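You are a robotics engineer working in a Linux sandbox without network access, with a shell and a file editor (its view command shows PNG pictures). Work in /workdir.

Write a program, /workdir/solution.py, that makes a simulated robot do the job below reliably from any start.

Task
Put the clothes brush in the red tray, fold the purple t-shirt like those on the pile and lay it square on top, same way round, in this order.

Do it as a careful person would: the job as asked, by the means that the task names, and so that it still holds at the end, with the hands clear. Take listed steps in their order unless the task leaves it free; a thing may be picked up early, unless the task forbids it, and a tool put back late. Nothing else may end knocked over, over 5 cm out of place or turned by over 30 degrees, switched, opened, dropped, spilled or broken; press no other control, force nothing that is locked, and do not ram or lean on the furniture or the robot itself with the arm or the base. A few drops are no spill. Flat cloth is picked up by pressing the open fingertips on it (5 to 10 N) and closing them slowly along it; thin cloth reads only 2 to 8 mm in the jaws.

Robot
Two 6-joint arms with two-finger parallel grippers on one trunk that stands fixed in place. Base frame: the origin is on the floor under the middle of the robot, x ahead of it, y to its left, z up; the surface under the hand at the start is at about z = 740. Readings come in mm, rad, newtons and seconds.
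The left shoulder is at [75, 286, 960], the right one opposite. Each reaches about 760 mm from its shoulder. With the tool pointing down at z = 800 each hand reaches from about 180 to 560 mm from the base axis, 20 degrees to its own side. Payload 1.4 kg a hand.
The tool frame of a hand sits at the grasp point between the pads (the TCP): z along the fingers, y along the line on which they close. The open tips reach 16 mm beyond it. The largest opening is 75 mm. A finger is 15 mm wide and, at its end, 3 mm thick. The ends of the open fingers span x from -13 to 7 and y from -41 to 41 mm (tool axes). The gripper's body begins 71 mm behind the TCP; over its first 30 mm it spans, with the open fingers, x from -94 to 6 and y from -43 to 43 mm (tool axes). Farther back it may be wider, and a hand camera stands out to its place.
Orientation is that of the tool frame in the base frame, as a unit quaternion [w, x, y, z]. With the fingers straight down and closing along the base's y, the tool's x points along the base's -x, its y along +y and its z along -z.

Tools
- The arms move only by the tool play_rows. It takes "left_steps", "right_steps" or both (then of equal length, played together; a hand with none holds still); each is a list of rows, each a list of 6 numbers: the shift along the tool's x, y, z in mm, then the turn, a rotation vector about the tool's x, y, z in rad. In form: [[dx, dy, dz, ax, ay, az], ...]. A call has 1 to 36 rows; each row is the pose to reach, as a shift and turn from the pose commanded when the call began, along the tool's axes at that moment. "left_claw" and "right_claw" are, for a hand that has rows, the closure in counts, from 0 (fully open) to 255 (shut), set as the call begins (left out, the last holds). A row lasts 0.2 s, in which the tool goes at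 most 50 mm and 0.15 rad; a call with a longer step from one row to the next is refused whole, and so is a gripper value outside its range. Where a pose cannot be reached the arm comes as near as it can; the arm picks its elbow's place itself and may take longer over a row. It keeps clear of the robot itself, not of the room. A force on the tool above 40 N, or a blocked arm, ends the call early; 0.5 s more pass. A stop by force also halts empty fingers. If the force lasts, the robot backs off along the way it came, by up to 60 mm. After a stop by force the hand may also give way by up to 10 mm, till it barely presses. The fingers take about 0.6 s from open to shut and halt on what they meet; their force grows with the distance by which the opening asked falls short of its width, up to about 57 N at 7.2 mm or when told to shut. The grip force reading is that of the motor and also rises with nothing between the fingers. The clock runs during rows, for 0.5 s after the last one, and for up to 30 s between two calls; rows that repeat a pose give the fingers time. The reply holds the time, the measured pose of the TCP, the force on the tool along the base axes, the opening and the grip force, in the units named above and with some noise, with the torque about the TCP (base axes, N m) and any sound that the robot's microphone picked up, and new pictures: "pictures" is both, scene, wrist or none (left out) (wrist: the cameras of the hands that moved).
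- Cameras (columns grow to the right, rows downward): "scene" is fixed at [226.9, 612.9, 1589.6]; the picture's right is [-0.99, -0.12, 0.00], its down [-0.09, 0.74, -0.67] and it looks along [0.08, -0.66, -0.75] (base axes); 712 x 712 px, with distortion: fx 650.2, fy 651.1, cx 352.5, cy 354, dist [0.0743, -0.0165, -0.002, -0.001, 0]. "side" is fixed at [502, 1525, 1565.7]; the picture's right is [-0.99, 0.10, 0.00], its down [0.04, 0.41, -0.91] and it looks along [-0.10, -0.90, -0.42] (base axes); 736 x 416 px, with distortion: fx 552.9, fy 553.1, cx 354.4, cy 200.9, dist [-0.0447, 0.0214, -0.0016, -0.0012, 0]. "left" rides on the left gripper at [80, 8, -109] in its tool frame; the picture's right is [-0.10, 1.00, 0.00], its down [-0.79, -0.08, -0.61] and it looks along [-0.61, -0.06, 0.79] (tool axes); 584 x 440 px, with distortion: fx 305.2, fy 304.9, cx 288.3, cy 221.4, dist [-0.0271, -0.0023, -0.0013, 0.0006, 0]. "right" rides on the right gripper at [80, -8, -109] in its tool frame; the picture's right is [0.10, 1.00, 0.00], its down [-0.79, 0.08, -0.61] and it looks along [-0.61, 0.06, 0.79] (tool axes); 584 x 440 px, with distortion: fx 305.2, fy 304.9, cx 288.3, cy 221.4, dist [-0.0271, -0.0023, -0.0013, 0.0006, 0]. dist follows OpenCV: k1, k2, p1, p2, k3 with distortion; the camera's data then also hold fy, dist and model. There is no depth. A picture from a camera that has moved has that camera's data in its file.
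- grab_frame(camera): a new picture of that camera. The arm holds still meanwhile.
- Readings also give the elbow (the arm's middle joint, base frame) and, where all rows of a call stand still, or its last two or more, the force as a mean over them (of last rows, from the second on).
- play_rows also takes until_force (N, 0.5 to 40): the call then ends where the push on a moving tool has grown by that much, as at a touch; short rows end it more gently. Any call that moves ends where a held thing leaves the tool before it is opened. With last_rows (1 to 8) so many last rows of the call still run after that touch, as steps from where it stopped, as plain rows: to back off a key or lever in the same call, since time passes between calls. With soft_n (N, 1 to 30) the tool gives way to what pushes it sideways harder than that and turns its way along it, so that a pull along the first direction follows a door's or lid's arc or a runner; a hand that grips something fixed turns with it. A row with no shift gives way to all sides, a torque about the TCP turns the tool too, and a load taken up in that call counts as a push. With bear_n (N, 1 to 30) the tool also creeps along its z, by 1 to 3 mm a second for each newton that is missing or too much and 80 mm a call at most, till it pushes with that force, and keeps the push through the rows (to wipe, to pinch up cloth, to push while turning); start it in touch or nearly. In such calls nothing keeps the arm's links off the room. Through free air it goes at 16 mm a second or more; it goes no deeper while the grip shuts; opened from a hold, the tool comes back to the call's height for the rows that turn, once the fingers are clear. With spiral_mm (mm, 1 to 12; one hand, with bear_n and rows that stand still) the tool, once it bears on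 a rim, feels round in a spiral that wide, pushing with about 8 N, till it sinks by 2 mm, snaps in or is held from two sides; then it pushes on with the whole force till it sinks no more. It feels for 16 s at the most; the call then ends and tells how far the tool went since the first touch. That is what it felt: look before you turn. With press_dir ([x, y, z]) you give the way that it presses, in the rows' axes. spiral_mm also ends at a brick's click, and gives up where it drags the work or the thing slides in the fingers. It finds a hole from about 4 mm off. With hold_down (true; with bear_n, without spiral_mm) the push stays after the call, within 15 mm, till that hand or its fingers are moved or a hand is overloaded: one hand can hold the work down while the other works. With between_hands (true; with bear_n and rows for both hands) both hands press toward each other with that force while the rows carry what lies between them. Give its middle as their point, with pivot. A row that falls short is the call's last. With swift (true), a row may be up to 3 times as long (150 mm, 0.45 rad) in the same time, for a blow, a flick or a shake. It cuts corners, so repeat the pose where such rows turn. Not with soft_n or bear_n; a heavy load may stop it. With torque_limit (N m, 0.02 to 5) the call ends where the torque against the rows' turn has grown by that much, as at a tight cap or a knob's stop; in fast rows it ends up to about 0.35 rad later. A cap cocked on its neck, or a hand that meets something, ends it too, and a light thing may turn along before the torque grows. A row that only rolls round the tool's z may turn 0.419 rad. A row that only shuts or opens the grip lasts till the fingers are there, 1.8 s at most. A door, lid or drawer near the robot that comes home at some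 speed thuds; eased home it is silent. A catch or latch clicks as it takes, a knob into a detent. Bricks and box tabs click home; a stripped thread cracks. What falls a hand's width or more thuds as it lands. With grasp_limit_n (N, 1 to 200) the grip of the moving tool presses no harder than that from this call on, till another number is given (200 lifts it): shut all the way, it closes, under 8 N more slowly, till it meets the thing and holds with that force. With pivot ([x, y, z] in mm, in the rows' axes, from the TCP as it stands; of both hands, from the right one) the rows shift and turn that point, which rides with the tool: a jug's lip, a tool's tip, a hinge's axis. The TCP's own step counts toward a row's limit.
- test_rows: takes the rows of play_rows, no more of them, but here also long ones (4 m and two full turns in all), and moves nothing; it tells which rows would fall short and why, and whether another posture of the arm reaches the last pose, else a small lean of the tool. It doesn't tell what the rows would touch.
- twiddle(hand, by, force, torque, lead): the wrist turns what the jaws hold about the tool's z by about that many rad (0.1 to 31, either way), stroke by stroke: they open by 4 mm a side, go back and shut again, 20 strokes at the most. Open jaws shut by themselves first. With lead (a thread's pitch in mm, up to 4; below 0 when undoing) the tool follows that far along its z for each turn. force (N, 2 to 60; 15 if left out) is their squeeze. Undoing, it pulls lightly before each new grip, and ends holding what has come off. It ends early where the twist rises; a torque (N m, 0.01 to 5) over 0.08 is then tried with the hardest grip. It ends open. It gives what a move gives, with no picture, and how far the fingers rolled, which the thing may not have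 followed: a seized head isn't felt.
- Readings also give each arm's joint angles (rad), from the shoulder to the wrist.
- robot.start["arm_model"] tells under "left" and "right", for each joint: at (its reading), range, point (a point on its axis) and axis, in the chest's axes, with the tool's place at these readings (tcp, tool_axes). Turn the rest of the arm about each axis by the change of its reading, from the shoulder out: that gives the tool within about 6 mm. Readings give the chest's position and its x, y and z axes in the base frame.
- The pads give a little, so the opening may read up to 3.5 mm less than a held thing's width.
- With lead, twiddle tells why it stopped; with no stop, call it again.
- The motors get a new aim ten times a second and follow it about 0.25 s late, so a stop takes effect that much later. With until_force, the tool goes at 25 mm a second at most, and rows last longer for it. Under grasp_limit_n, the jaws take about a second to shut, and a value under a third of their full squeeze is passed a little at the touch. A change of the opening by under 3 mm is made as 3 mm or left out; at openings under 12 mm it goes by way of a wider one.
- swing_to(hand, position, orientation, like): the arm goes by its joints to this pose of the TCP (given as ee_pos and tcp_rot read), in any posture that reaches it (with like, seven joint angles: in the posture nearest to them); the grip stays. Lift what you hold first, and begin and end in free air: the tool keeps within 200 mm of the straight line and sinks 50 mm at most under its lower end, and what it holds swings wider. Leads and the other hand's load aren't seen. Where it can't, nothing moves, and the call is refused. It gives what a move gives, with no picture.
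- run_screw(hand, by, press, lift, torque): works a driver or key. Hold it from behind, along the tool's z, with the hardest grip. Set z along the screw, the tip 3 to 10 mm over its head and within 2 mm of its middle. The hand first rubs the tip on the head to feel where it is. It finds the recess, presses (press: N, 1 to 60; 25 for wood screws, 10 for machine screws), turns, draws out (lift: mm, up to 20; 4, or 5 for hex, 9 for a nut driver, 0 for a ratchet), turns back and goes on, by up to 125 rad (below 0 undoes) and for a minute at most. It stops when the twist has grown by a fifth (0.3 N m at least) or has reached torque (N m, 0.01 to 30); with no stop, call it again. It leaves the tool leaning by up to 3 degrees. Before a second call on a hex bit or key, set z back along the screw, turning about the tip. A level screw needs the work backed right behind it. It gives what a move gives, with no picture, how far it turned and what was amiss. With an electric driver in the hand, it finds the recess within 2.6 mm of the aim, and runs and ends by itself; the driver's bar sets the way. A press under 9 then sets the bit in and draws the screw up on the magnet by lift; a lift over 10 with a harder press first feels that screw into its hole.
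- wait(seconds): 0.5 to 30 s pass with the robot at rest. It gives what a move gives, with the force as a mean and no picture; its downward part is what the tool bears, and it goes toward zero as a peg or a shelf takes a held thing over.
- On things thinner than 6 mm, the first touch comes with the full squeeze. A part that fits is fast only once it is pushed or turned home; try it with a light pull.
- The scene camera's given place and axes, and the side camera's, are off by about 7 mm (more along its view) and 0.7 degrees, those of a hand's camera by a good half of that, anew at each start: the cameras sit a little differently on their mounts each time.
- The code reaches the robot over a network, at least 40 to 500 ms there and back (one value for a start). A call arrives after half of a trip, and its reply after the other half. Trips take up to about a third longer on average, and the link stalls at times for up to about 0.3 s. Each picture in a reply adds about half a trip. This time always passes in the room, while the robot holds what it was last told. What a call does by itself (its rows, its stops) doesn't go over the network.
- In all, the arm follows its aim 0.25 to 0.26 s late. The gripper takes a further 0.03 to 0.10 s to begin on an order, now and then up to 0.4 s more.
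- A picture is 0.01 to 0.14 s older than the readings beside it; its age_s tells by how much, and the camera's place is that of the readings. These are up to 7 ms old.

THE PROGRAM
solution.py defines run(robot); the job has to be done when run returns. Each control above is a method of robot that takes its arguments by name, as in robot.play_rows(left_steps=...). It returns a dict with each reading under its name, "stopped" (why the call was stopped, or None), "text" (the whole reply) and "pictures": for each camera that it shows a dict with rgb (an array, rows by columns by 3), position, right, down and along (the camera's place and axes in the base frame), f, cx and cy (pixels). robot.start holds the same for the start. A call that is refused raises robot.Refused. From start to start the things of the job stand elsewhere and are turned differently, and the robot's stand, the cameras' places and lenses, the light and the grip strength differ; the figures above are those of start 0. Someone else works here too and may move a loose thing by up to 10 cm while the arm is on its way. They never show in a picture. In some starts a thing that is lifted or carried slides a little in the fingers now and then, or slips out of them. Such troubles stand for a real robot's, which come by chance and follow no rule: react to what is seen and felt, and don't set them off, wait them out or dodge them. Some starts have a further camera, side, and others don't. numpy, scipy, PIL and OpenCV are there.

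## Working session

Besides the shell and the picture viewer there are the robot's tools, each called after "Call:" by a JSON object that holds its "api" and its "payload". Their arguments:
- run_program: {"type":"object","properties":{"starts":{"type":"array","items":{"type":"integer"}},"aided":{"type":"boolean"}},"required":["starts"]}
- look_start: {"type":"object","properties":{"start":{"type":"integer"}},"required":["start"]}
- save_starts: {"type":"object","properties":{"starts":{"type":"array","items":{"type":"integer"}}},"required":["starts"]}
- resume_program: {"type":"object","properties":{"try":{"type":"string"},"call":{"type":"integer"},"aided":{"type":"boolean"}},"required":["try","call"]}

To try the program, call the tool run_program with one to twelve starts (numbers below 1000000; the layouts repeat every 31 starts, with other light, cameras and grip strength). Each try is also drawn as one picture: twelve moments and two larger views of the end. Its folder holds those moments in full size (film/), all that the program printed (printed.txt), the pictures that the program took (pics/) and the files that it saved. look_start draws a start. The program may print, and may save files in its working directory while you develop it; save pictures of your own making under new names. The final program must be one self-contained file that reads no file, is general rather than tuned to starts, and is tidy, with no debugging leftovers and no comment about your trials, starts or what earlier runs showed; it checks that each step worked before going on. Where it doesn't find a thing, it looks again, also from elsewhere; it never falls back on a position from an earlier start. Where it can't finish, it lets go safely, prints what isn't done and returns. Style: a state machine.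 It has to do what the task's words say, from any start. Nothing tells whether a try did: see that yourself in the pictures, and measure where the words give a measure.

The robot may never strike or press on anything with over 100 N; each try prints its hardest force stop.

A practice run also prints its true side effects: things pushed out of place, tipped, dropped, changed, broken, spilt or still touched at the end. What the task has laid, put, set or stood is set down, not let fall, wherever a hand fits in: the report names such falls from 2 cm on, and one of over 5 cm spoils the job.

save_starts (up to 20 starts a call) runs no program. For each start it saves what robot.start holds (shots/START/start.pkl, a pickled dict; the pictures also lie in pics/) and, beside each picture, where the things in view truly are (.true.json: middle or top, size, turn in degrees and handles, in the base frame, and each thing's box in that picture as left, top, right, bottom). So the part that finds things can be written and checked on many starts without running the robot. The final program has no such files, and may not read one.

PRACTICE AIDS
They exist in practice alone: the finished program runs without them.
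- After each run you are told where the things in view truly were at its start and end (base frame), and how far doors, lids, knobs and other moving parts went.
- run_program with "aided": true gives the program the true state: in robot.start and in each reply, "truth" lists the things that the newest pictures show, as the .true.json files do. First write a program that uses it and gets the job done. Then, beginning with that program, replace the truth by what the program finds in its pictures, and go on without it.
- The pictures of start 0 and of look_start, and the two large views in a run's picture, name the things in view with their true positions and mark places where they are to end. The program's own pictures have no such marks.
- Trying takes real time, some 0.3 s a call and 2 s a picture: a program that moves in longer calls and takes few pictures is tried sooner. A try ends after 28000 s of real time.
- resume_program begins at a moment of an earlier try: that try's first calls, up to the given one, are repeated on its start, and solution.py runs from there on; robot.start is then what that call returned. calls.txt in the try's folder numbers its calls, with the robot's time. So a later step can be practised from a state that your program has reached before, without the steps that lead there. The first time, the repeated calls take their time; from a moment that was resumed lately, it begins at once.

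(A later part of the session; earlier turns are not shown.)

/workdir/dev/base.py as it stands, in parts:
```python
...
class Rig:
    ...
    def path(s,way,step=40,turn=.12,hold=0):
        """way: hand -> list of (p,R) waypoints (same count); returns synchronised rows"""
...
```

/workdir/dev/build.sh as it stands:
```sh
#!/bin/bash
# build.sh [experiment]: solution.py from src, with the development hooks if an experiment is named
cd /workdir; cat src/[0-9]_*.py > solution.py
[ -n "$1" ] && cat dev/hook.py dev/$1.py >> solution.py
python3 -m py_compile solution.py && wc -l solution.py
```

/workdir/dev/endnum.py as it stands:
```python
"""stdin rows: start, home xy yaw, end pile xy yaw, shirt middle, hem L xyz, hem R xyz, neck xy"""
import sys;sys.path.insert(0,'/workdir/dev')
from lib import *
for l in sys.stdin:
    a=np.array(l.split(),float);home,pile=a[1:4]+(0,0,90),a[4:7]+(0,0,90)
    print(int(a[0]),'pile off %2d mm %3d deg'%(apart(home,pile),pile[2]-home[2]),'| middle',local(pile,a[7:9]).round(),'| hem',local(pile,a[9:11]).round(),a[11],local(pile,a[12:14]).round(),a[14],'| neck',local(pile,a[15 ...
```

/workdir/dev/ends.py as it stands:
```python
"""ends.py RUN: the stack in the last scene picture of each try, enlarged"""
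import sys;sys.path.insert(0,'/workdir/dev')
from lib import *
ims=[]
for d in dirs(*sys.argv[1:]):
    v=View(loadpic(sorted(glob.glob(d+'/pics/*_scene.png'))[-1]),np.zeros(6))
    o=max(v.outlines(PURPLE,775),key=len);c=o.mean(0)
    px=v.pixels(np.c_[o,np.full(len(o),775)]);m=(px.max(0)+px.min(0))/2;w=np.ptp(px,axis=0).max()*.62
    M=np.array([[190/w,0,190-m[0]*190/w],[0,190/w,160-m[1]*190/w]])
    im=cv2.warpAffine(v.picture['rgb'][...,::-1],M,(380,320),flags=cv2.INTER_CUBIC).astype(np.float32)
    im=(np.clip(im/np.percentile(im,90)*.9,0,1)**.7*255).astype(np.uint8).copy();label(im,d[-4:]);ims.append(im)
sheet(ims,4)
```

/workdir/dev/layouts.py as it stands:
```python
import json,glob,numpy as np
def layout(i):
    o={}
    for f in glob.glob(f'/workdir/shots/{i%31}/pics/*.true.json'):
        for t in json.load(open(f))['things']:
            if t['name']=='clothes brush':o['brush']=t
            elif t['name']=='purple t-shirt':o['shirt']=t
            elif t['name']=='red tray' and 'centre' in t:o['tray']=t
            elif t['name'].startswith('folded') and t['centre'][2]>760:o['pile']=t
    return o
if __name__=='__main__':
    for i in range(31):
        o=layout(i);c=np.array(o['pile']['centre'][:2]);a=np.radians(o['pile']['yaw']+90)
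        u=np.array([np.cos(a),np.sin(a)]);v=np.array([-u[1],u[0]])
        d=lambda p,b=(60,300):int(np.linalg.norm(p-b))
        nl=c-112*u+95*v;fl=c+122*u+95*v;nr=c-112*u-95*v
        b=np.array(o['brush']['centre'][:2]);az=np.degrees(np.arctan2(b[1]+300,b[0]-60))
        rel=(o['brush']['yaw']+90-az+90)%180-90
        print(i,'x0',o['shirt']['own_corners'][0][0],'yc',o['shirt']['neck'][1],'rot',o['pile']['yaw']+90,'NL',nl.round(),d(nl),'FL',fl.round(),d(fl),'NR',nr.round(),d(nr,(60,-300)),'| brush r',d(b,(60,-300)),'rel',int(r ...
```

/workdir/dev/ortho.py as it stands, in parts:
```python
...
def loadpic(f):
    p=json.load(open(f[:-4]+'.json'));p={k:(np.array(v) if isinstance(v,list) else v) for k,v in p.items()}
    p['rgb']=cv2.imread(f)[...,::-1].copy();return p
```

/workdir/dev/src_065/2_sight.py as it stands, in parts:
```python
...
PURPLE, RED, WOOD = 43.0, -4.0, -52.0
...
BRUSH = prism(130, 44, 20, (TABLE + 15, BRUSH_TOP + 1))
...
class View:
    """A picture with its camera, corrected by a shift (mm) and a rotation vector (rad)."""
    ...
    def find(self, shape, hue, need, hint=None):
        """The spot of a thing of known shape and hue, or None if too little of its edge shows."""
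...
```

Call:
{"api": "run_program", "payload": {"starts": [5069,5019,2137,5038], "aided": true}}

```text
start 5069: the program ran to its end; ended at 244 s after 126 calls; force stops 0; side effects: none; picture: runs/070_start5069/film.png
truly, at the start (base frame, mm): clothes brush middle [710.0, -321.0, 757.0], turned -150.0 degrees; red tray top [315.0, 345.0, 744.0], turned -90.0 degrees; purple t-shirt middle [444.0, 10.0, 742.0], its own corners (two of the hem, then the upper outer ends) [[184.0, 192.0, 742.0], [184.0, -172.0, 743.0], [571.0, -264.0, 743.0], [571.0, 284.0, 743.0]], the middle of its top edge [668.0, 10.0, 742.0], 100% lying open; folded purple t-shirt middle [336.0, -396.0, 771.0], turned -85.0 degrees; folded purple t-shirt middle [337.0, -390.0, 750.0], turned -88.0 degrees; red tray middle [315.0, 345.0, 754.0], turned -90.0 degrees
truly, at the end (base frame, mm): clothes brush middle [318.0, 347.0, 761.0], turned -90.0 degrees; red tray top [315.0, 345.0, 744.0], turned -90.0 degrees; purple t-shirt middle [345.0, -377.0, 794.0], its own corners (two of the hem, then the upper outer ends) [[453.0, -323.0, 783.0], [456.0, -383.0, 787.0], [399.0, -313.0, 804.0], [428.0, -407.0, 801.0]], the middle of its top edge [467.0, -374.0, 783.0], 26% lying open; folded purple t-shirt middle [359.0, -380.0, 771.0], turned -87.0 degrees; folded purple t-shirt middle [358.0, -384.0, 750.0], turned -89.0 degrees; red tray middle [315.0, 345.0, 754.0], turned -90.0 degrees
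Done.
t 243.3

start 5019: the program ran to its end; ended at 261 s after 129 calls; force stops 0; side effects: none; picture: runs/070_start5019/film.png
truly, at the start (base frame, mm): clothes brush middle [631.0, -391.0, 757.0], turned 55.0 degrees; red tray top [315.0, 345.0, 744.0], turned -90.0 degrees; purple t-shirt middle [444.0, 10.0, 742.0], its own corners (two of the hem, then the upper outer ends) [[184.0, 192.0, 742.0], [184.0, -172.0, 743.0], [571.0, -265.0, 743.0], [571.0, 284.0, 743.0]], the middle of its top edge [668.0, 10.0, 742.0], 100% lying open; folded purple t-shirt middle [310.0, -350.0, 771.0], turned -91.0 degrees; folded purple t-shirt middle [307.0, -348.0, 750.0], turned -93.0 degrees; red tray middle [315.0, 345.0, 754.0], turned -90.0 degrees
truly, at the end (base frame, mm): clothes brush middle [314.0, 348.0, 761.0], turned 90.0 degrees; red tray top [315.0, 345.0, 744.0], turned -90.0 degrees; purple t-shirt middle [327.0, -347.0, 794.0], its own corners (two of the hem, then the upper outer ends) [[436.0, -327.0, 786.0], [415.0, -365.0, 806.0], [398.0, -306.0, 803.0], [396.0, -380.0, 790.0]], the middle of its top edge [446.0, -349.0, 783.0], 26% lying open; red tray middle [315.0, 345.0, 754.0], turned -90.0 degrees; folded purple t-shirt middle [334.0, -341.0, 771.0], turned -90.0 degrees; folded purple t-shirt middle [330.0, -346.0, 750.0], turned -93.0 degrees
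Done.
t 260.2

start 2137: the program ran to its end; ended at 230 s after 125 calls; force stops 0; side effects: none; picture: runs/070_start2137/film.png
truly, at the start (base frame, mm): clothes brush middle [582.0, -345.0, 757.0], turned -12.0 degrees; red tray top [315.0, 345.0, 744.0], turned -90.0 degrees; purple t-shirt middle [444.0, 10.0, 742.0], its own corners (two of the hem, then the upper outer ends) [[184.0, 192.0, 742.0], [184.0, -172.0, 743.0], [571.0, -265.0, 743.0], [571.0, 284.0, 743.0]], the middle of its top edge [668.0, 10.0, 742.0], 100% lying open; folded purple t-shirt middle [324.0, -419.0, 771.0], turned -82.0 degrees; folded purple t-shirt middle [324.0, -411.0, 750.0], turned -85.0 degrees; red tray middle [315.0, 345.0, 754.0], turned -90.0 degrees
truly, at the end (base frame, mm): clothes brush middle [317.0, 346.0, 761.0], turned -90.0 degrees; red tray top [315.0, 345.0, 744.0], turned -90.0 degrees; purple t-shirt middle [316.0, -409.0, 793.0], its own corners (two of the hem, then the upper outer ends) [[412.0, -380.0, 804.0], [431.0, -430.0, 790.0], [372.0, -356.0, 795.0], [398.0, -429.0, 791.0]], the middle of its top edge [435.0, -402.0, 792.0], 27% lying open; folded purple t-shirt middle [323.0, -404.0, 771.0], turned -84.0 degrees; folded purple t-shirt middle [323.0, -404.0, 750.0], turned -86.0 degrees; red tray middle [315.0, 345.0, 754.0], turned -90.0 degrees
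Done.
t 229.5

start 5038: the program ran to its end; ended at 256 s after 129 calls; force stops 0; side effects: none; picture: runs/070_start5038/film.png
truly, at the start (base frame, mm): clothes brush middle [710.0, -322.0, 757.0], turned -150.0 degrees; red tray top [315.0, 345.0, 744.0], turned -90.0 degrees; purple t-shirt middle [444.0, 10.0, 742.0], its own corners (two of the hem, then the upper outer ends) [[184.0, 192.0, 742.0], [184.0, -172.0, 743.0], [571.0, -265.0, 743.0], [571.0, 284.0, 743.0]], the middle of its top edge [668.0, 10.0, 742.0], 100% lying open; folded purple t-shirt middle [336.0, -396.0, 771.0], turned -85.0 degrees; folded purple t-shirt middle [336.0, -390.0, 750.0], turned -88.0 degrees; red tray middle [315.0, 345.0, 754.0], turned -90.0 degrees
truly, at the end (base frame, mm): clothes brush middle [319.0, 346.0, 761.0], turned -91.0 degrees; red tray top [315.0, 345.0, 744.0], turned -90.0 degrees; purple t-shirt middle [327.0, -378.0, 795.0], its own corners (two of the hem, then the upper outer ends) [[436.0, -372.0, 784.0], [403.0, -373.0, 788.0], [396.0, -312.0, 802.0], [405.0, -425.0, 789.0]], the middle of its top edge [456.0, -367.0, 781.0], 25% lying open; folded purple t-shirt middle [336.0, -386.0, 771.0], turned -89.0 degrees; folded purple t-shirt middle [334.0, -390.0, 750.0], turned -89.0 degrees; red tray middle [315.0, 345.0, 754.0], turned -90.0 degrees
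Done.
t 255.8
```

```bash
cd /workdir; grep -c "meet the robot\|near the robot" runs/070*/log.txt; grep -H "meet the robot\|near the robot" runs/070*/log.txt | cut -c1-250; python3 dev/ends.py 070; python3 dev/endnum.py <<E
5069 336 -396 -85 359 -380 -87 345 -377 453 -323 783 456 -383 787 467 -374
5019 310 -350 -91 334 -341 -90 327 -347 436 -327 786 415 -365 806 446 -349
2137 324 -419 -82 323 -404 -84 316 -409 412 -380 804 431 -430 790 435 -402
5038 336 -396 -85 336 -386 -89 327 -378 436 -372 784 403 -373 788 456 -367
E
dev/build.sh; awk 'length>120' solution.py; grep -n "open(\|import\|pickle\|truth" solution.py
```

```text
runs/070_start2137/log.txt:0
runs/070_start5019/log.txt:1
runs/070_start5038/log.txt:0
runs/070_start5069/log.txt:0
runs/070_start5019/log.txt:    > left hand out of reach, approached as far as the arm can: row 4 (row 4: the arm would meet the robot's body; short by 3.0 mm and 0.017 rad)
5069 pile off 28 mm  -2 deg | middle [-14.   4.] | hem [97. 52.] 783.0 [97. -8.] 787.0 | neck [108.   0.]
5019 pile off 25 mm   1 deg | middle [-7. -6.] | hem [102.  14.] 786.0 [ 81. -24.] 806.0 | neck [112.  -8.]
2137 pile off 15 mm  -2 deg | middle [-7. -4.] | hem [91. 15.] 804.0 [105. -37.] 790.0 | neck [112. -10.]
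5038 pile off 10 mm  -4 deg | middle [-9.  8.] | hem [100.  12.] 784.0 [67. 12.] 788.0 | neck [120.  17.]
1352 solution.py
10:import itertools
11:import re
12:from collections import Counter
14:import cv2
15:import numpy as np
16:from scipy.optimize import least_squares
17:from scipy.spatial import cKDTree
18:from scipy.spatial.transform import Rotation
```

View /workdir/view/a.png

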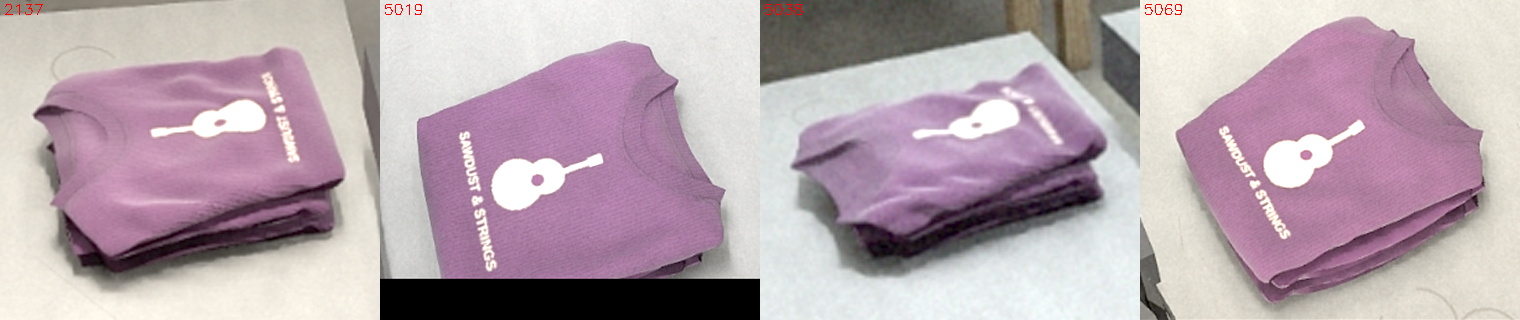

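Call:
{"api": "run_program", "payload": {"starts": [5072,5073,5074,5075,5076,5077,5078,5079,5080,5081,5082,5083]}}

```text
start 5072: the program ran to its end; ended at 252 s after 122 calls; force stops 0; side effects: none; picture: runs/071_start5072/film.png
truly, at the start (base frame, mm): clothes brush middle [617.0, -328.0, 757.0], turned -35.0 degrees; red tray top [315.0, 395.0, 744.0], turned -90.0 degrees; purple t-shirt middle [444.0, 60.0, 742.0], its own corners (two of the hem, then the upper outer ends) [[184.0, 242.0, 742.0], [184.0, -122.0, 743.0], [571.0, -215.0, 743.0], [571.0, 334.0, 743.0]], the middle of its top edge [668.0, 60.0, 742.0], 100% lying open; red tray middle [315.0, 395.0, 754.0], turned -90.0 degrees; folded purple t-shirt middle [406.0, -351.0, 771.0], turned -85.0 degrees; folded purple t-shirt middle [406.0, -345.0, 750.0], turned -88.0 degrees
truly, at the end (base frame, mm): clothes brush middle [312.0, 399.0, 761.0], turned -92.0 degrees; red tray top [315.0, 395.0, 744.0], turned -90.0 degrees; purple t-shirt middle [395.0, -346.0, 794.0], its own corners (two of the hem, then the upper outer ends) [[481.0, -276.0, 784.0], [517.0, -394.0, 786.0], [430.0, -293.0, 803.0], [458.0, -394.0, 807.0]], the middle of its top edge [517.0, -339.0, 783.0], 26% lying open; red tray middle [315.0, 395.0, 754.0], turned -90.0 degrees; folded purple t-shirt middle [403.0, -341.0, 771.0], turned -86.0 degrees; folded purple t-shirt middle [403.0, -343.0, 750.0], turned -88.0 degrees
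Done.

start 5073: the program ran to its end; ended at 249 s after 130 calls; force stops 0; side effects: none; picture: runs/071_start5073/film.png
truly, at the start (base frame, mm): clothes brush middle [637.0, -374.0, 757.0], turned 28.0 degrees; red tray top [365.0, 395.0, 744.0], turned -90.0 degrees; purple t-shirt middle [494.0, 60.0, 742.0], its own corners (two of the hem, then the upper outer ends) [[234.0, 242.0, 742.0], [234.0, -122.0, 743.0], [621.0, -214.0, 743.0], [621.0, 334.0, 743.0]], the middle of its top edge [718.0, 60.0, 742.0], 100% lying open; folded purple t-shirt middle [424.0, -367.0, 771.0], turned -82.0 degrees; folded purple t-shirt middle [424.0, -358.0, 750.0], turned -85.0 degrees; red tray middle [365.0, 395.0, 754.0], turned -90.0 degrees
truly, at the end (base frame, mm): clothes brush middle [364.0, 393.0, 761.0], turned 90.0 degrees; red tray top [365.0, 395.0, 744.0], turned -90.0 degrees; purple t-shirt middle [413.0, -360.0, 794.0], its own corners (two of the hem, then the upper outer ends) [[514.0, -290.0, 784.0], [537.0, -402.0, 786.0], [467.0, -306.0, 798.0], [473.0, -414.0, 797.0]], the middle of its top edge [534.0, -356.0, 784.0], 26% lying open; red tray middle [365.0, 395.0, 754.0], turned -90.0 degrees; folded purple t-shirt middle [418.0, -358.0, 771.0], turned -85.0 degrees; folded purple t-shirt middle [419.0, -357.0, 750.0], turned -87.0 degrees
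Done.

start 5074: the program ran to its end; ended at 251 s after 128 calls; force stops 0; side effects: none; picture: runs/071_start5074/film.png
truly, at the start (base frame, mm): clothes brush middle [645.0, -378.0, 757.0], turned 109.0 degrees; red tray top [315.0, 345.0, 744.0], turned -90.0 degrees; purple t-shirt middle [444.0, 10.0, 742.0], its own corners (two of the hem, then the upper outer ends) [[184.0, 192.0, 742.0], [184.0, -172.0, 743.0], [571.0, -265.0, 743.0], [571.0, 284.0, 743.0]], the middle of its top edge [668.0, 10.0, 742.0], 100% lying open; folded purple t-shirt middle [323.0, -406.0, 771.0], turned -87.0 degrees; folded purple t-shirt middle [321.0, -401.0, 750.0], turned -90.0 degrees; red tray middle [315.0, 345.0, 754.0], turned -90.0 degrees
truly, at the end (base frame, mm): clothes brush middle [315.0, 345.0, 761.0], turned 90.0 degrees; red tray top [315.0, 345.0, 744.0], turned -90.0 degrees; purple t-shirt middle [326.0, -386.0, 793.0], its own corners (two of the hem, then the upper outer ends) [[446.0, -375.0, 784.0], [432.0, -406.0, 789.0], [392.0, -345.0, 797.0], [409.0, -416.0, 792.0]], the middle of its top edge [441.0, -388.0, 787.0], 26% lying open; folded purple t-shirt middle [328.0, -392.0, 771.0], turned -90.0 degrees; folded purple t-shirt middle [325.0, -396.0, 750.0], turned -91.0 degrees; red tray middle [315.0, 345.0, 754.0], turned -90.0 degrees
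pass_brush: the brush has been moved
Done.

start 5075: the program ran to its end; ended at 267 s after 138 calls; force stops 0; side effects: none; picture: runs/071_start5075/film.png
truly, at the start (base frame, mm): clothes brush middle [694.0, -274.0, 757.0], turned -179.0 degrees; red tray top [365.0, 395.0, 744.0], turned -90.0 degrees; purple t-shirt middle [494.0, 60.0, 742.0], its own corners (two of the hem, then the upper outer ends) [[234.0, 242.0, 742.0], [234.0, -122.0, 743.0], [621.0, -215.0, 743.0], [621.0, 334.0, 743.0]], the middle of its top edge [718.0, 60.0, 742.0], 100% lying open; folded purple t-shirt middle [377.0, -351.0, 771.0], turned -93.0 degrees; folded purple t-shirt middle [375.0, -351.0, 750.0], turned -96.0 degrees; red tray middle [365.0, 395.0, 754.0], turned -90.0 degrees
truly, at the end (base frame, mm): clothes brush middle [368.0, 394.0, 761.0], turned 89.0 degrees; red tray top [365.0, 395.0, 744.0], turned -90.0 degrees; purple t-shirt middle [373.0, -342.0, 796.0], its own corners (two of the hem, then the upper outer ends) [[485.0, -321.0, 788.0], [467.0, -374.0, 784.0], [457.0, -304.0, 791.0], [434.0, -400.0, 805.0]], the middle of its top edge [496.0, -355.0, 782.0], 26% lying open; red tray middle [365.0, 395.0, 754.0], turned -90.0 degrees; folded purple t-shirt middle [378.0, -340.0, 771.0], turned -94.0 degrees; folded purple t-shirt middle [375.0, -347.0, 750.0], turned -97.0 degrees
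Done.

start 5076: the program ran to its end; ended at 258 s after 121 calls; force stops 0; side effects: none; picture: runs/071_start5076/film.png
truly, at the start (base frame, mm): clothes brush middle [625.0, -340.0, 757.0], turned 141.0 degrees; red tray top [315.0, 345.0, 744.0], turned -90.0 degrees; purple t-shirt middle [444.0, 10.0, 742.0], its own corners (two of the hem, then the upper outer ends) [[184.0, 192.0, 742.0], [184.0, -172.0, 743.0], [571.0, -265.0, 743.0], [571.0, 284.0, 743.0]], the middle of its top edge [668.0, 10.0, 742.0], 100% lying open; folded purple t-shirt middle [335.0, -364.0, 771.0], turned -81.0 degrees; folded purple t-shirt middle [335.0, -354.0, 750.0], turned -83.0 degrees; red tray middle [315.0, 345.0, 754.0], turned -90.0 degrees
truly, at the end (base frame, mm): clothes brush middle [318.0, 345.0, 761.0], turned 91.0 degrees; red tray top [315.0, 345.0, 744.0], turned -90.0 degrees; purple t-shirt middle [350.0, -346.0, 794.0], its own corners (two of the hem, then the upper outer ends) [[454.0, -324.0, 791.0], [450.0, -335.0, 794.0], [411.0, -285.0, 796.0], [435.0, -371.0, 798.0]], the middle of its top edge [467.0, -326.0, 783.0], 26% lying open; red tray middle [315.0, 345.0, 754.0], turned -90.0 degrees; folded purple t-shirt middle [352.0, -344.0, 771.0], turned -81.0 degrees; folded purple t-shirt middle [353.0, -344.0, 750.0], turned -84.0 degrees
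Done.

start 5077: the program ran to its end; ended at 284 s after 143 calls; force stops 0; side effects: none; picture: runs/071_start5077/film.png
truly, at the start (base frame, mm): clothes brush middle [668.0, -212.0, 757.0], turned 177.0 degrees; red tray top [365.0, 445.0, 744.0], turned -90.0 degrees; purple t-shirt middle [494.0, 110.0, 742.0], its own corners (two of the hem, then the upper outer ends) [[234.0, 292.0, 742.0], [234.0, -72.0, 743.0], [621.0, -164.0, 743.0], [621.0, 384.0, 743.0]], the middle of its top edge [718.0, 110.0, 742.0], 100% lying open; folded purple t-shirt middle [378.0, -277.0, 771.0], turned -99.0 degrees; folded purple t-shirt middle [376.0, -280.0, 750.0], turned -101.0 degrees; red tray middle [365.0, 445.0, 754.0], turned -90.0 degrees
truly, at the end (base frame, mm): clothes brush middle [367.0, 442.0, 761.0], turned 90.0 degrees; red tray top [365.0, 445.0, 744.0], turned -90.0 degrees; purple t-shirt middle [373.0, -259.0, 793.0], its own corners (two of the hem, then the upper outer ends) [[513.0, -190.0, 785.0], [481.0, -342.0, 790.0], [429.0, -229.0, 790.0], [433.0, -298.0, 793.0]], the middle of its top edge [492.0, -281.0, 783.0], 27% lying open; red tray middle [365.0, 445.0, 754.0], turned -90.0 degrees; folded purple t-shirt middle [377.0, -264.0, 771.0], turned -100.0 degrees; folded purple t-shirt middle [374.0, -272.0, 750.0], turned -103.0 degrees
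brush_to_tray: the move was stopped: stopped in row 3 (left hand): the held thing left the tool; the commanded pose is now the measured one
Done.

start 5078: the program ran to its end; ended at 273 s after 138 calls; force stops 0; side effects: none; picture: runs/071_start5078/film.png
truly, at the start (base frame, mm): clothes brush middle [741.0, -464.0, 757.0], turned 170.0 degrees; red tray top [315.0, 295.0, 744.0], turned -90.0 degrees; purple t-shirt middle [444.0, -40.0, 742.0], its own corners (two of the hem, then the upper outer ends) [[184.0, 142.0, 742.0], [184.0, -222.0, 743.0], [571.0, -315.0, 743.0], [571.0, 234.0, 743.0]], the middle of its top edge [668.0, -40.0, 742.0], 100% lying open; folded purple t-shirt middle [350.0, -478.0, 771.0], turned -116.0 degrees; red tray middle [315.0, 295.0, 754.0], turned -90.0 degrees; folded purple t-shirt middle [349.0, -469.0, 750.0], turned -119.0 degrees
truly, at the end (base frame, mm): clothes brush middle [311.0, 295.0, 761.0], turned 89.0 degrees; red tray top [315.0, 295.0, 744.0], turned -90.0 degrees; purple t-shirt middle [341.0, -470.0, 793.0], its own corners (two of the hem, then the upper outer ends) [[468.0, -493.0, 787.0], [418.0, -574.0, 786.0], [424.0, -459.0, 797.0], [369.0, -536.0, 793.0]], the middle of its top edge [439.0, -534.0, 786.0], 26% lying open; red tray middle [315.0, 295.0, 754.0], turned -90.0 degrees
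Done.

start 5079: the program ran to its end; ended at 232 s after 122 calls; force stops 0; side effects: none; picture: runs/071_start5079/film.png
truly, at the start (base frame, mm): clothes brush middle [693.0, -445.0, 757.0], turned 32.0 degrees; red tray top [315.0, 295.0, 744.0], turned -90.0 degrees; purple t-shirt middle [444.0, -40.0, 742.0], its own corners (two of the hem, then the upper outer ends) [[184.0, 142.0, 742.0], [184.0, -222.0, 743.0], [571.0, -315.0, 743.0], [571.0, 234.0, 743.0]], the middle of its top edge [668.0, -40.0, 742.0], 100% lying open; folded purple t-shirt middle [324.0, -458.0, 771.0], turned -86.0 degrees; folded purple t-shirt middle [324.0, -452.0, 750.0], turned -89.0 degrees; red tray middle [315.0, 295.0, 754.0], turned -90.0 degrees
truly, at the end (base frame, mm): clothes brush middle [316.0, 294.0, 761.0], turned 91.0 degrees; red tray top [315.0, 295.0, 744.0], turned -90.0 degrees; purple t-shirt middle [320.0, -454.0, 793.0], its own corners (two of the hem, then the upper outer ends) [[420.0, -436.0, 801.0], [420.0, -475.0, 801.0], [383.0, -410.0, 797.0], [383.0, -493.0, 791.0]], the middle of its top edge [439.0, -457.0, 785.0], 27% lying open; folded purple t-shirt middle [327.0, -446.0, 771.0], turned -90.0 degrees; folded purple t-shirt middle [324.0, -450.0, 750.0], turned -90.0 degrees; red tray middle [315.0, 295.0, 754.0], turned -90.0 degrees
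Done.

start 5080: the program ran to its end; ended at 244 s after 122 calls; force stops 0; side effects: none; picture: runs/071_start5080/film.png
truly, at the start (base frame, mm): clothes brush middle [686.0, -220.0, 757.0], turned -138.0 degrees; red tray top [315.0, 445.0, 744.0], turned -90.0 degrees; purple t-shirt middle [444.0, 110.0, 742.0], its own corners (two of the hem, then the upper outer ends) [[184.0, 292.0, 742.0], [184.0, -72.0, 743.0], [571.0, -164.0, 743.0], [571.0, 384.0, 743.0]], the middle of its top edge [668.0, 110.0, 742.0], 100% lying open; folded purple t-shirt middle [368.0, -321.0, 771.0], turned -92.0 degrees; folded purple t-shirt middle [366.0, -320.0, 750.0], turned -95.0 degrees; red tray middle [315.0, 445.0, 754.0], turned -90.0 degrees
truly, at the end (base frame, mm): clothes brush middle [312.0, 448.0, 761.0], turned -90.0 degrees; red tray top [315.0, 445.0, 744.0], turned -90.0 degrees; purple t-shirt middle [360.0, -319.0, 795.0], its own corners (two of the hem, then the upper outer ends) [[473.0, -297.0, 786.0], [462.0, -353.0, 795.0], [429.0, -281.0, 797.0], [417.0, -377.0, 808.0]], the middle of its top edge [482.0, -331.0, 783.0], 26% lying open; red tray middle [315.0, 445.0, 754.0], turned -90.0 degrees; folded purple t-shirt middle [366.0, -312.0, 771.0], turned -94.0 degrees; folded purple t-shirt middle [363.0, -319.0, 750.0], turned -96.0 degrees
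Done.

start 5081: the program ran to its end; ended at 276 s after 126 calls; force stops 0; side effects: none; picture: runs/071_start5081/film.png
truly, at the start (base frame, mm): clothes brush middle [631.0, -391.0, 757.0], turned 55.0 degrees; red tray top [315.0, 345.0, 744.0], turned -90.0 degrees; purple t-shirt middle [444.0, 10.0, 742.0], its own corners (two of the hem, then the upper outer ends) [[184.0, 192.0, 742.0], [184.0, -172.0, 743.0], [571.0, -265.0, 743.0], [571.0, 284.0, 743.0]], the middle of its top edge [668.0, 10.0, 742.0], 100% lying open; folded purple t-shirt middle [310.0, -350.0, 771.0], turned -91.0 degrees; folded purple t-shirt middle [307.0, -348.0, 750.0], turned -93.0 degrees; red tray middle [315.0, 345.0, 754.0], turned -90.0 degrees
truly, at the end (base frame, mm): clothes brush middle [314.0, 346.0, 761.0], turned 90.0 degrees; red tray top [315.0, 345.0, 744.0], turned -90.0 degrees; purple t-shirt middle [322.0, -337.0, 793.0], its own corners (two of the hem, then the upper outer ends) [[426.0, -327.0, 796.0], [424.0, -346.0, 794.0], [384.0, -272.0, 796.0], [399.0, -376.0, 793.0]], the middle of its top edge [443.0, -341.0, 784.0], 26% lying open; red tray middle [315.0, 345.0, 754.0], turned -90.0 degrees
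Done.

start 5082: the program ran to its end; ended at 275 s after 123 calls; force stops 0; side effects: none; picture: runs/071_start5082/film.png
truly, at the start (base frame, mm): clothes brush middle [582.0, -345.0, 757.0], turned -12.0 degrees; red tray top [315.0, 345.0, 744.0], turned -90.0 degrees; purple t-shirt middle [444.0, 10.0, 742.0], its own corners (two of the hem, then the upper outer ends) [[184.0, 192.0, 742.0], [184.0, -172.0, 743.0], [571.0, -265.0, 743.0], [571.0, 284.0, 743.0]], the middle of its top edge [668.0, 10.0, 742.0], 100% lying open; red tray middle [315.0, 345.0, 754.0], turned -90.0 degrees; folded purple t-shirt middle [324.0, -419.0, 771.0], turned -82.0 degrees; folded purple t-shirt middle [324.0, -411.0, 750.0], turned -85.0 degrees
truly, at the end (base frame, mm): clothes brush middle [316.0, 347.0, 761.0], turned -90.0 degrees; red tray top [315.0, 345.0, 744.0], turned -90.0 degrees; purple t-shirt middle [318.0, -416.0, 793.0], its own corners (two of the hem, then the upper outer ends) [[408.0, -395.0, 801.0], [426.0, -436.0, 788.0], [385.0, -368.0, 804.0], [384.0, -435.0, 791.0]], the middle of its top edge [440.0, -407.0, 783.0], 28% lying open; folded purple t-shirt middle [324.0, -410.0, 771.0], turned -85.0 degrees; folded purple t-shirt middle [326.0, -410.0, 750.0], turned -86.0 degrees; red tray middle [315.0, 345.0, 754.0], turned -90.0 degrees
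Done.

start 5083: the program ran to its end; ended at 241 s after 122 calls; force stops 0; side effects: none; picture: runs/071_start5083/film.png
truly, at the start (base frame, mm): clothes brush middle [662.0, -455.0, 757.0], turned -54.0 degrees; red tray top [315.0, 245.0, 744.0], turned -90.0 degrees; purple t-shirt middle [444.0, -90.0, 742.0], its own corners (two of the hem, then the upper outer ends) [[184.0, 92.0, 742.0], [184.0, -272.0, 743.0], [571.0, -365.0, 743.0], [571.0, 184.0, 743.0]], the middle of its top edge [668.0, -90.0, 742.0], 100% lying open; red tray middle [315.0, 245.0, 754.0], turned -90.0 degrees; folded purple t-shirt middle [411.0, -516.0, 771.0], turned -74.0 degrees; folded purple t-shirt middle [410.0, -507.0, 750.0], turned -77.0 degrees
truly, at the end (base frame, mm): clothes brush middle [314.0, 244.0, 761.0], turned -91.0 degrees; red tray top [315.0, 245.0, 744.0], turned -90.0 degrees; purple t-shirt middle [398.0, -513.0, 794.0], its own corners (two of the hem, then the upper outer ends) [[498.0, -442.0, 789.0], [508.0, -518.0, 791.0], [450.0, -459.0, 801.0], [468.0, -523.0, 791.0]], the middle of its top edge [520.0, -494.0, 782.0], 27% lying open; folded purple t-shirt middle [401.0, -503.0, 771.0], turned -78.0 degrees; folded purple t-shirt middle [404.0, -503.0, 750.0], turned -78.0 degrees; red tray middle [315.0, 245.0, 754.0], turned -90.0 degrees
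Done.
```

```bash
cd /workdir; cp solution.py dev/clean_071.py; rm -rf dev/src_071; cp -r src dev/src_071; python3 dev/ends.py 071; python3 dev/endnum.py <<E
5072 406 -351 -85 403 -341 -86 395 -346 481 -276 784 517 -394 786 517 -339
5073 424 -367 -82 418 -358 -85 413 -360 514 -290 784 537 -402 786 534 -356
5074 323 -406 -87 328 -392 -90 326 -386 446 -375 784 432 -406 789 441 -388
5075 377 -351 -93 378 -340 -94 373 -342 485 -321 788 467 -374 784 496 -355
5076 335 -364 -81 352 -344 -81 350 -346 454 -324 791 450 -335 794 467 -326
5077 378 -277 -99 377 -264 -100 373 -259 513 -190 785 481 -342 790 492 -281
5079 324 -458 -86 327 -446 -90 320 -454 420 -436 801 420 -475 801 439 -457
5080 368 -321 -92 366 -312 -94 360 -319 473 -297 786 462 -353 795 482 -331
5082 324 -419 -82 324 -410 -85 318 -416 408 -395 801 426 -436 788 440 -407
5083 411 -516 -74 401 -503 -78 398 -513 498 -442 789 508 -518 791 520 -494
E
cat dev/ends.py; ls runs/071_start5077 runs/071_start5077/film
```

```text
5072 pile off 10 mm  -1 deg | middle [-8. -4.] | hem [82. 59.] 784.0 [110. -61.] 786.0 | neck [114.  -6.]
5073 pile off 10 mm  -3 deg | middle [-5. -2.] | hem [102.  59.] 784.0 [115. -54.] 786.0 | neck [116.  -8.]
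5074 pile off 14 mm  -3 deg | middle [-2.  6.] | hem [118.  17.] 784.0 [104. -14.] 789.0 | neck [113.   4.]
5075 pile off 11 mm  -1 deg | middle [-5. -2.] | hem [105.  26.] 788.0 [ 91. -28.] 784.0 | neck [119.  -7.]
5076 pile off 26 mm   0 deg | middle [-2. -2.] | hem [104.   4.] 791.0 [98. -6.] 794.0 | neck [116.  -0.]
5077 pile off 13 mm  -1 deg | middle [-5.  4.] | hem [121.  96.] 785.0 [116. -59.] 790.0 | neck [116.   3.]
5079 pile off 12 mm  -4 deg | middle [-7. -8.] | hem [93. 10.] 801.0 [ 93. -29.] 801.0 | neck [112. -11.]
5080 pile off  9 mm  -2 deg | middle [-5. -7.] | hem [106.  22.] 786.0 [ 99. -34.] 795.0 | neck [117. -11.]
5082 pile off  9 mm  -3 deg | middle [-7. -5.] | hem [85.  8.] 801.0 [ 99. -35.] 788.0 | neck [116.  -7.]
5083 pile off 16 mm  -4 deg | middle [-5. -9.] | hem [108.  39.] 789.0 [102. -37.] 791.0 | neck [118. -16.]
"""ends.py RUN: the stack in the last scene picture of each try, enlarged"""
import sys;sys.path.insert(0,'/workdir/dev')
from lib import *
ims=[]
for d in dirs(*sys.argv[1:]):
    v=View(loadpic(sorted(glob.glob(d+'/pics/*_scene.png'))[-1]),np.zeros(6))
    o=max(v.outlines(PURPLE,775),key=len);c=o.mean(0)
    px=v.pixels(np.c_[o,np.full(len(o),775)]);m=(px.max(0)+px.min(0))/2;w=np.ptp(px,axis=0).max()*.62
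    M=np.array([[190/w,0,190-m[0]*190/w],[0,190/w,160-m[1]*190/w]])
    im=cv2.warpAffine(v.picture['rgb'][...,::-1],M,(380,320),flags=cv2.INTER_CUBIC).astype(np.float32)
    im=(np.clip(im/np.percentile(im,90)*.9,0,1)**.7*255).astype(np.uint8).copy();label(im,d[-4:]);ims.append(im)
sheet(ims,4)
runs/071_start5077:
calls.txt
film
film.png
pics
printed.txt
solution.py

runs/071_start5077/film:
00_0s.png
01_16s.png
02_42s.png
03_57s.png
04_88s.png
05_107s.png
06_133s.png
07_168s.png
08_207s.png
09_238s.png
10_284s.png
11_284s.png
```

View /workdir/view/a.png

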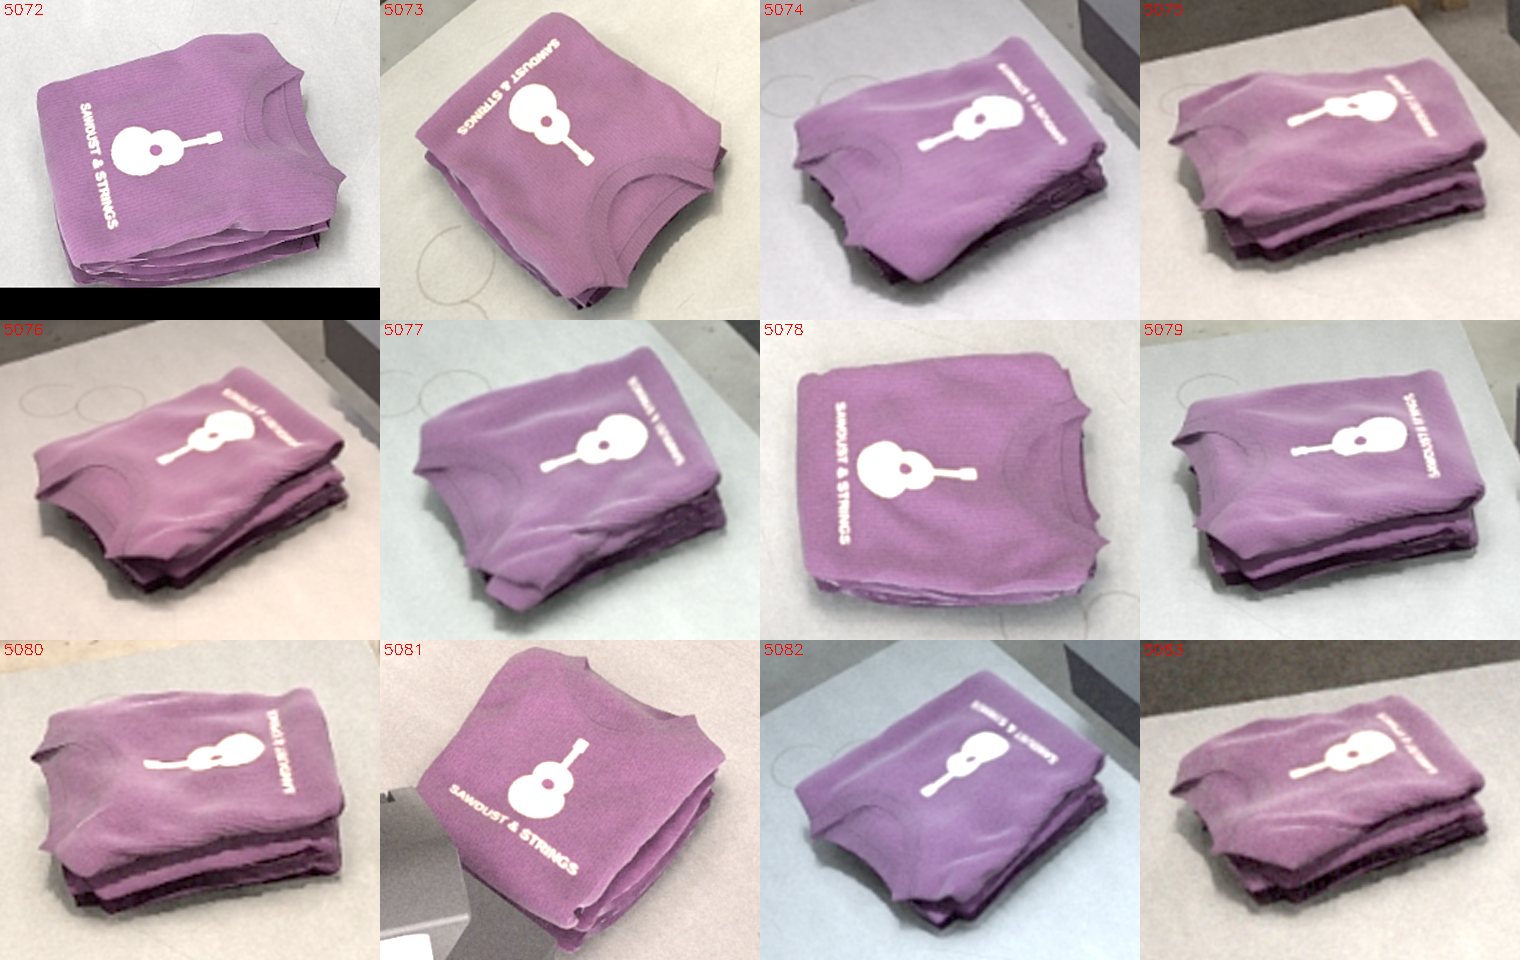

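View /workdir/runs/071_start5077/film.png

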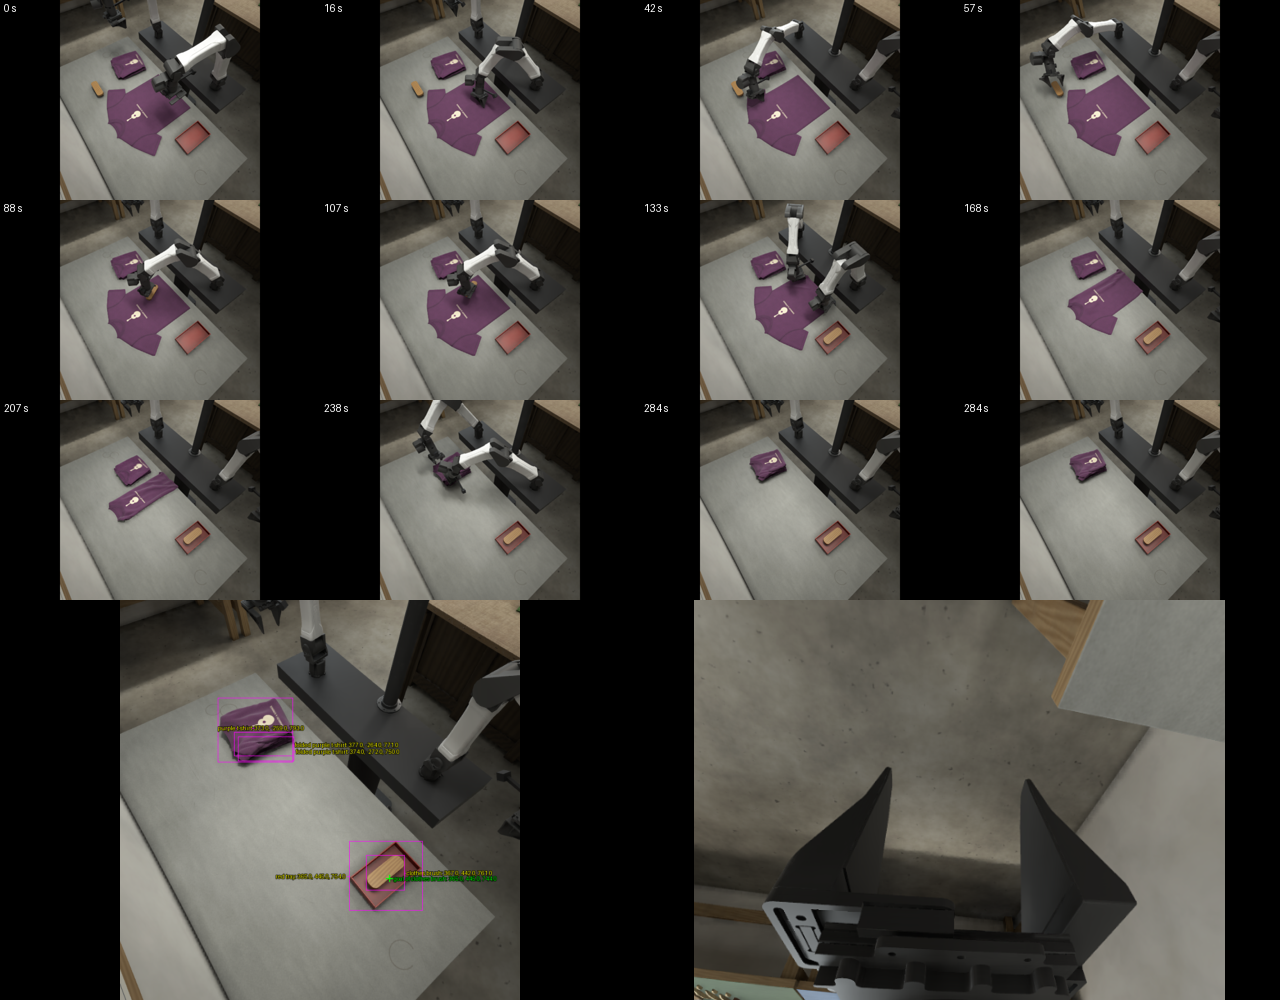

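```bash
cd /workdir; cat runs/071_start5077/printed.txt; grep -n -i "left the tool\|thud\|sound" runs/071*/calls.txt | cut -c1-220; python3 - <<'E'
import sys;sys.path.insert(0,'/workdir/dev')
from lib import *
d='runs/071_start5074'
fs=sorted(glob.glob(d+'/pics/*_scene.png'))
for f in fs[:12]:
    v=View(loadpic(f),np.zeros(6));print(f[-14:],v.find(BRUSH,WOOD,.5,None))
E
```

```text
brush_to_tray: the move was stopped: stopped in row 3 (left hand): the held thing left the tool; the commanded pose is now the measured one
Done.
/000_scene.png [ 667.7 -376.7   19.5]
/002_scene.png [ 667.7 -376.7   19.8]
/011_scene.png [ 667.8 -376.7   19.6]
/017_scene.png [ 667.7 -376.6   19.7]
/027_scene.png [ 667.7 -376.7   19.5]
/033_scene.png [ 667.9 -376.7   19.6]
/037_scene.png [ 667.7 -376.7   19.5]
/039_scene.png [ 687.6 -387.2   20.1]
/044_scene.png [ 716.  -403.8   26.2]
/046_scene.png [ 716.  -403.4   24.8]
/058_scene.png [419.7  50.9  27.4]
/060_scene.png None
```

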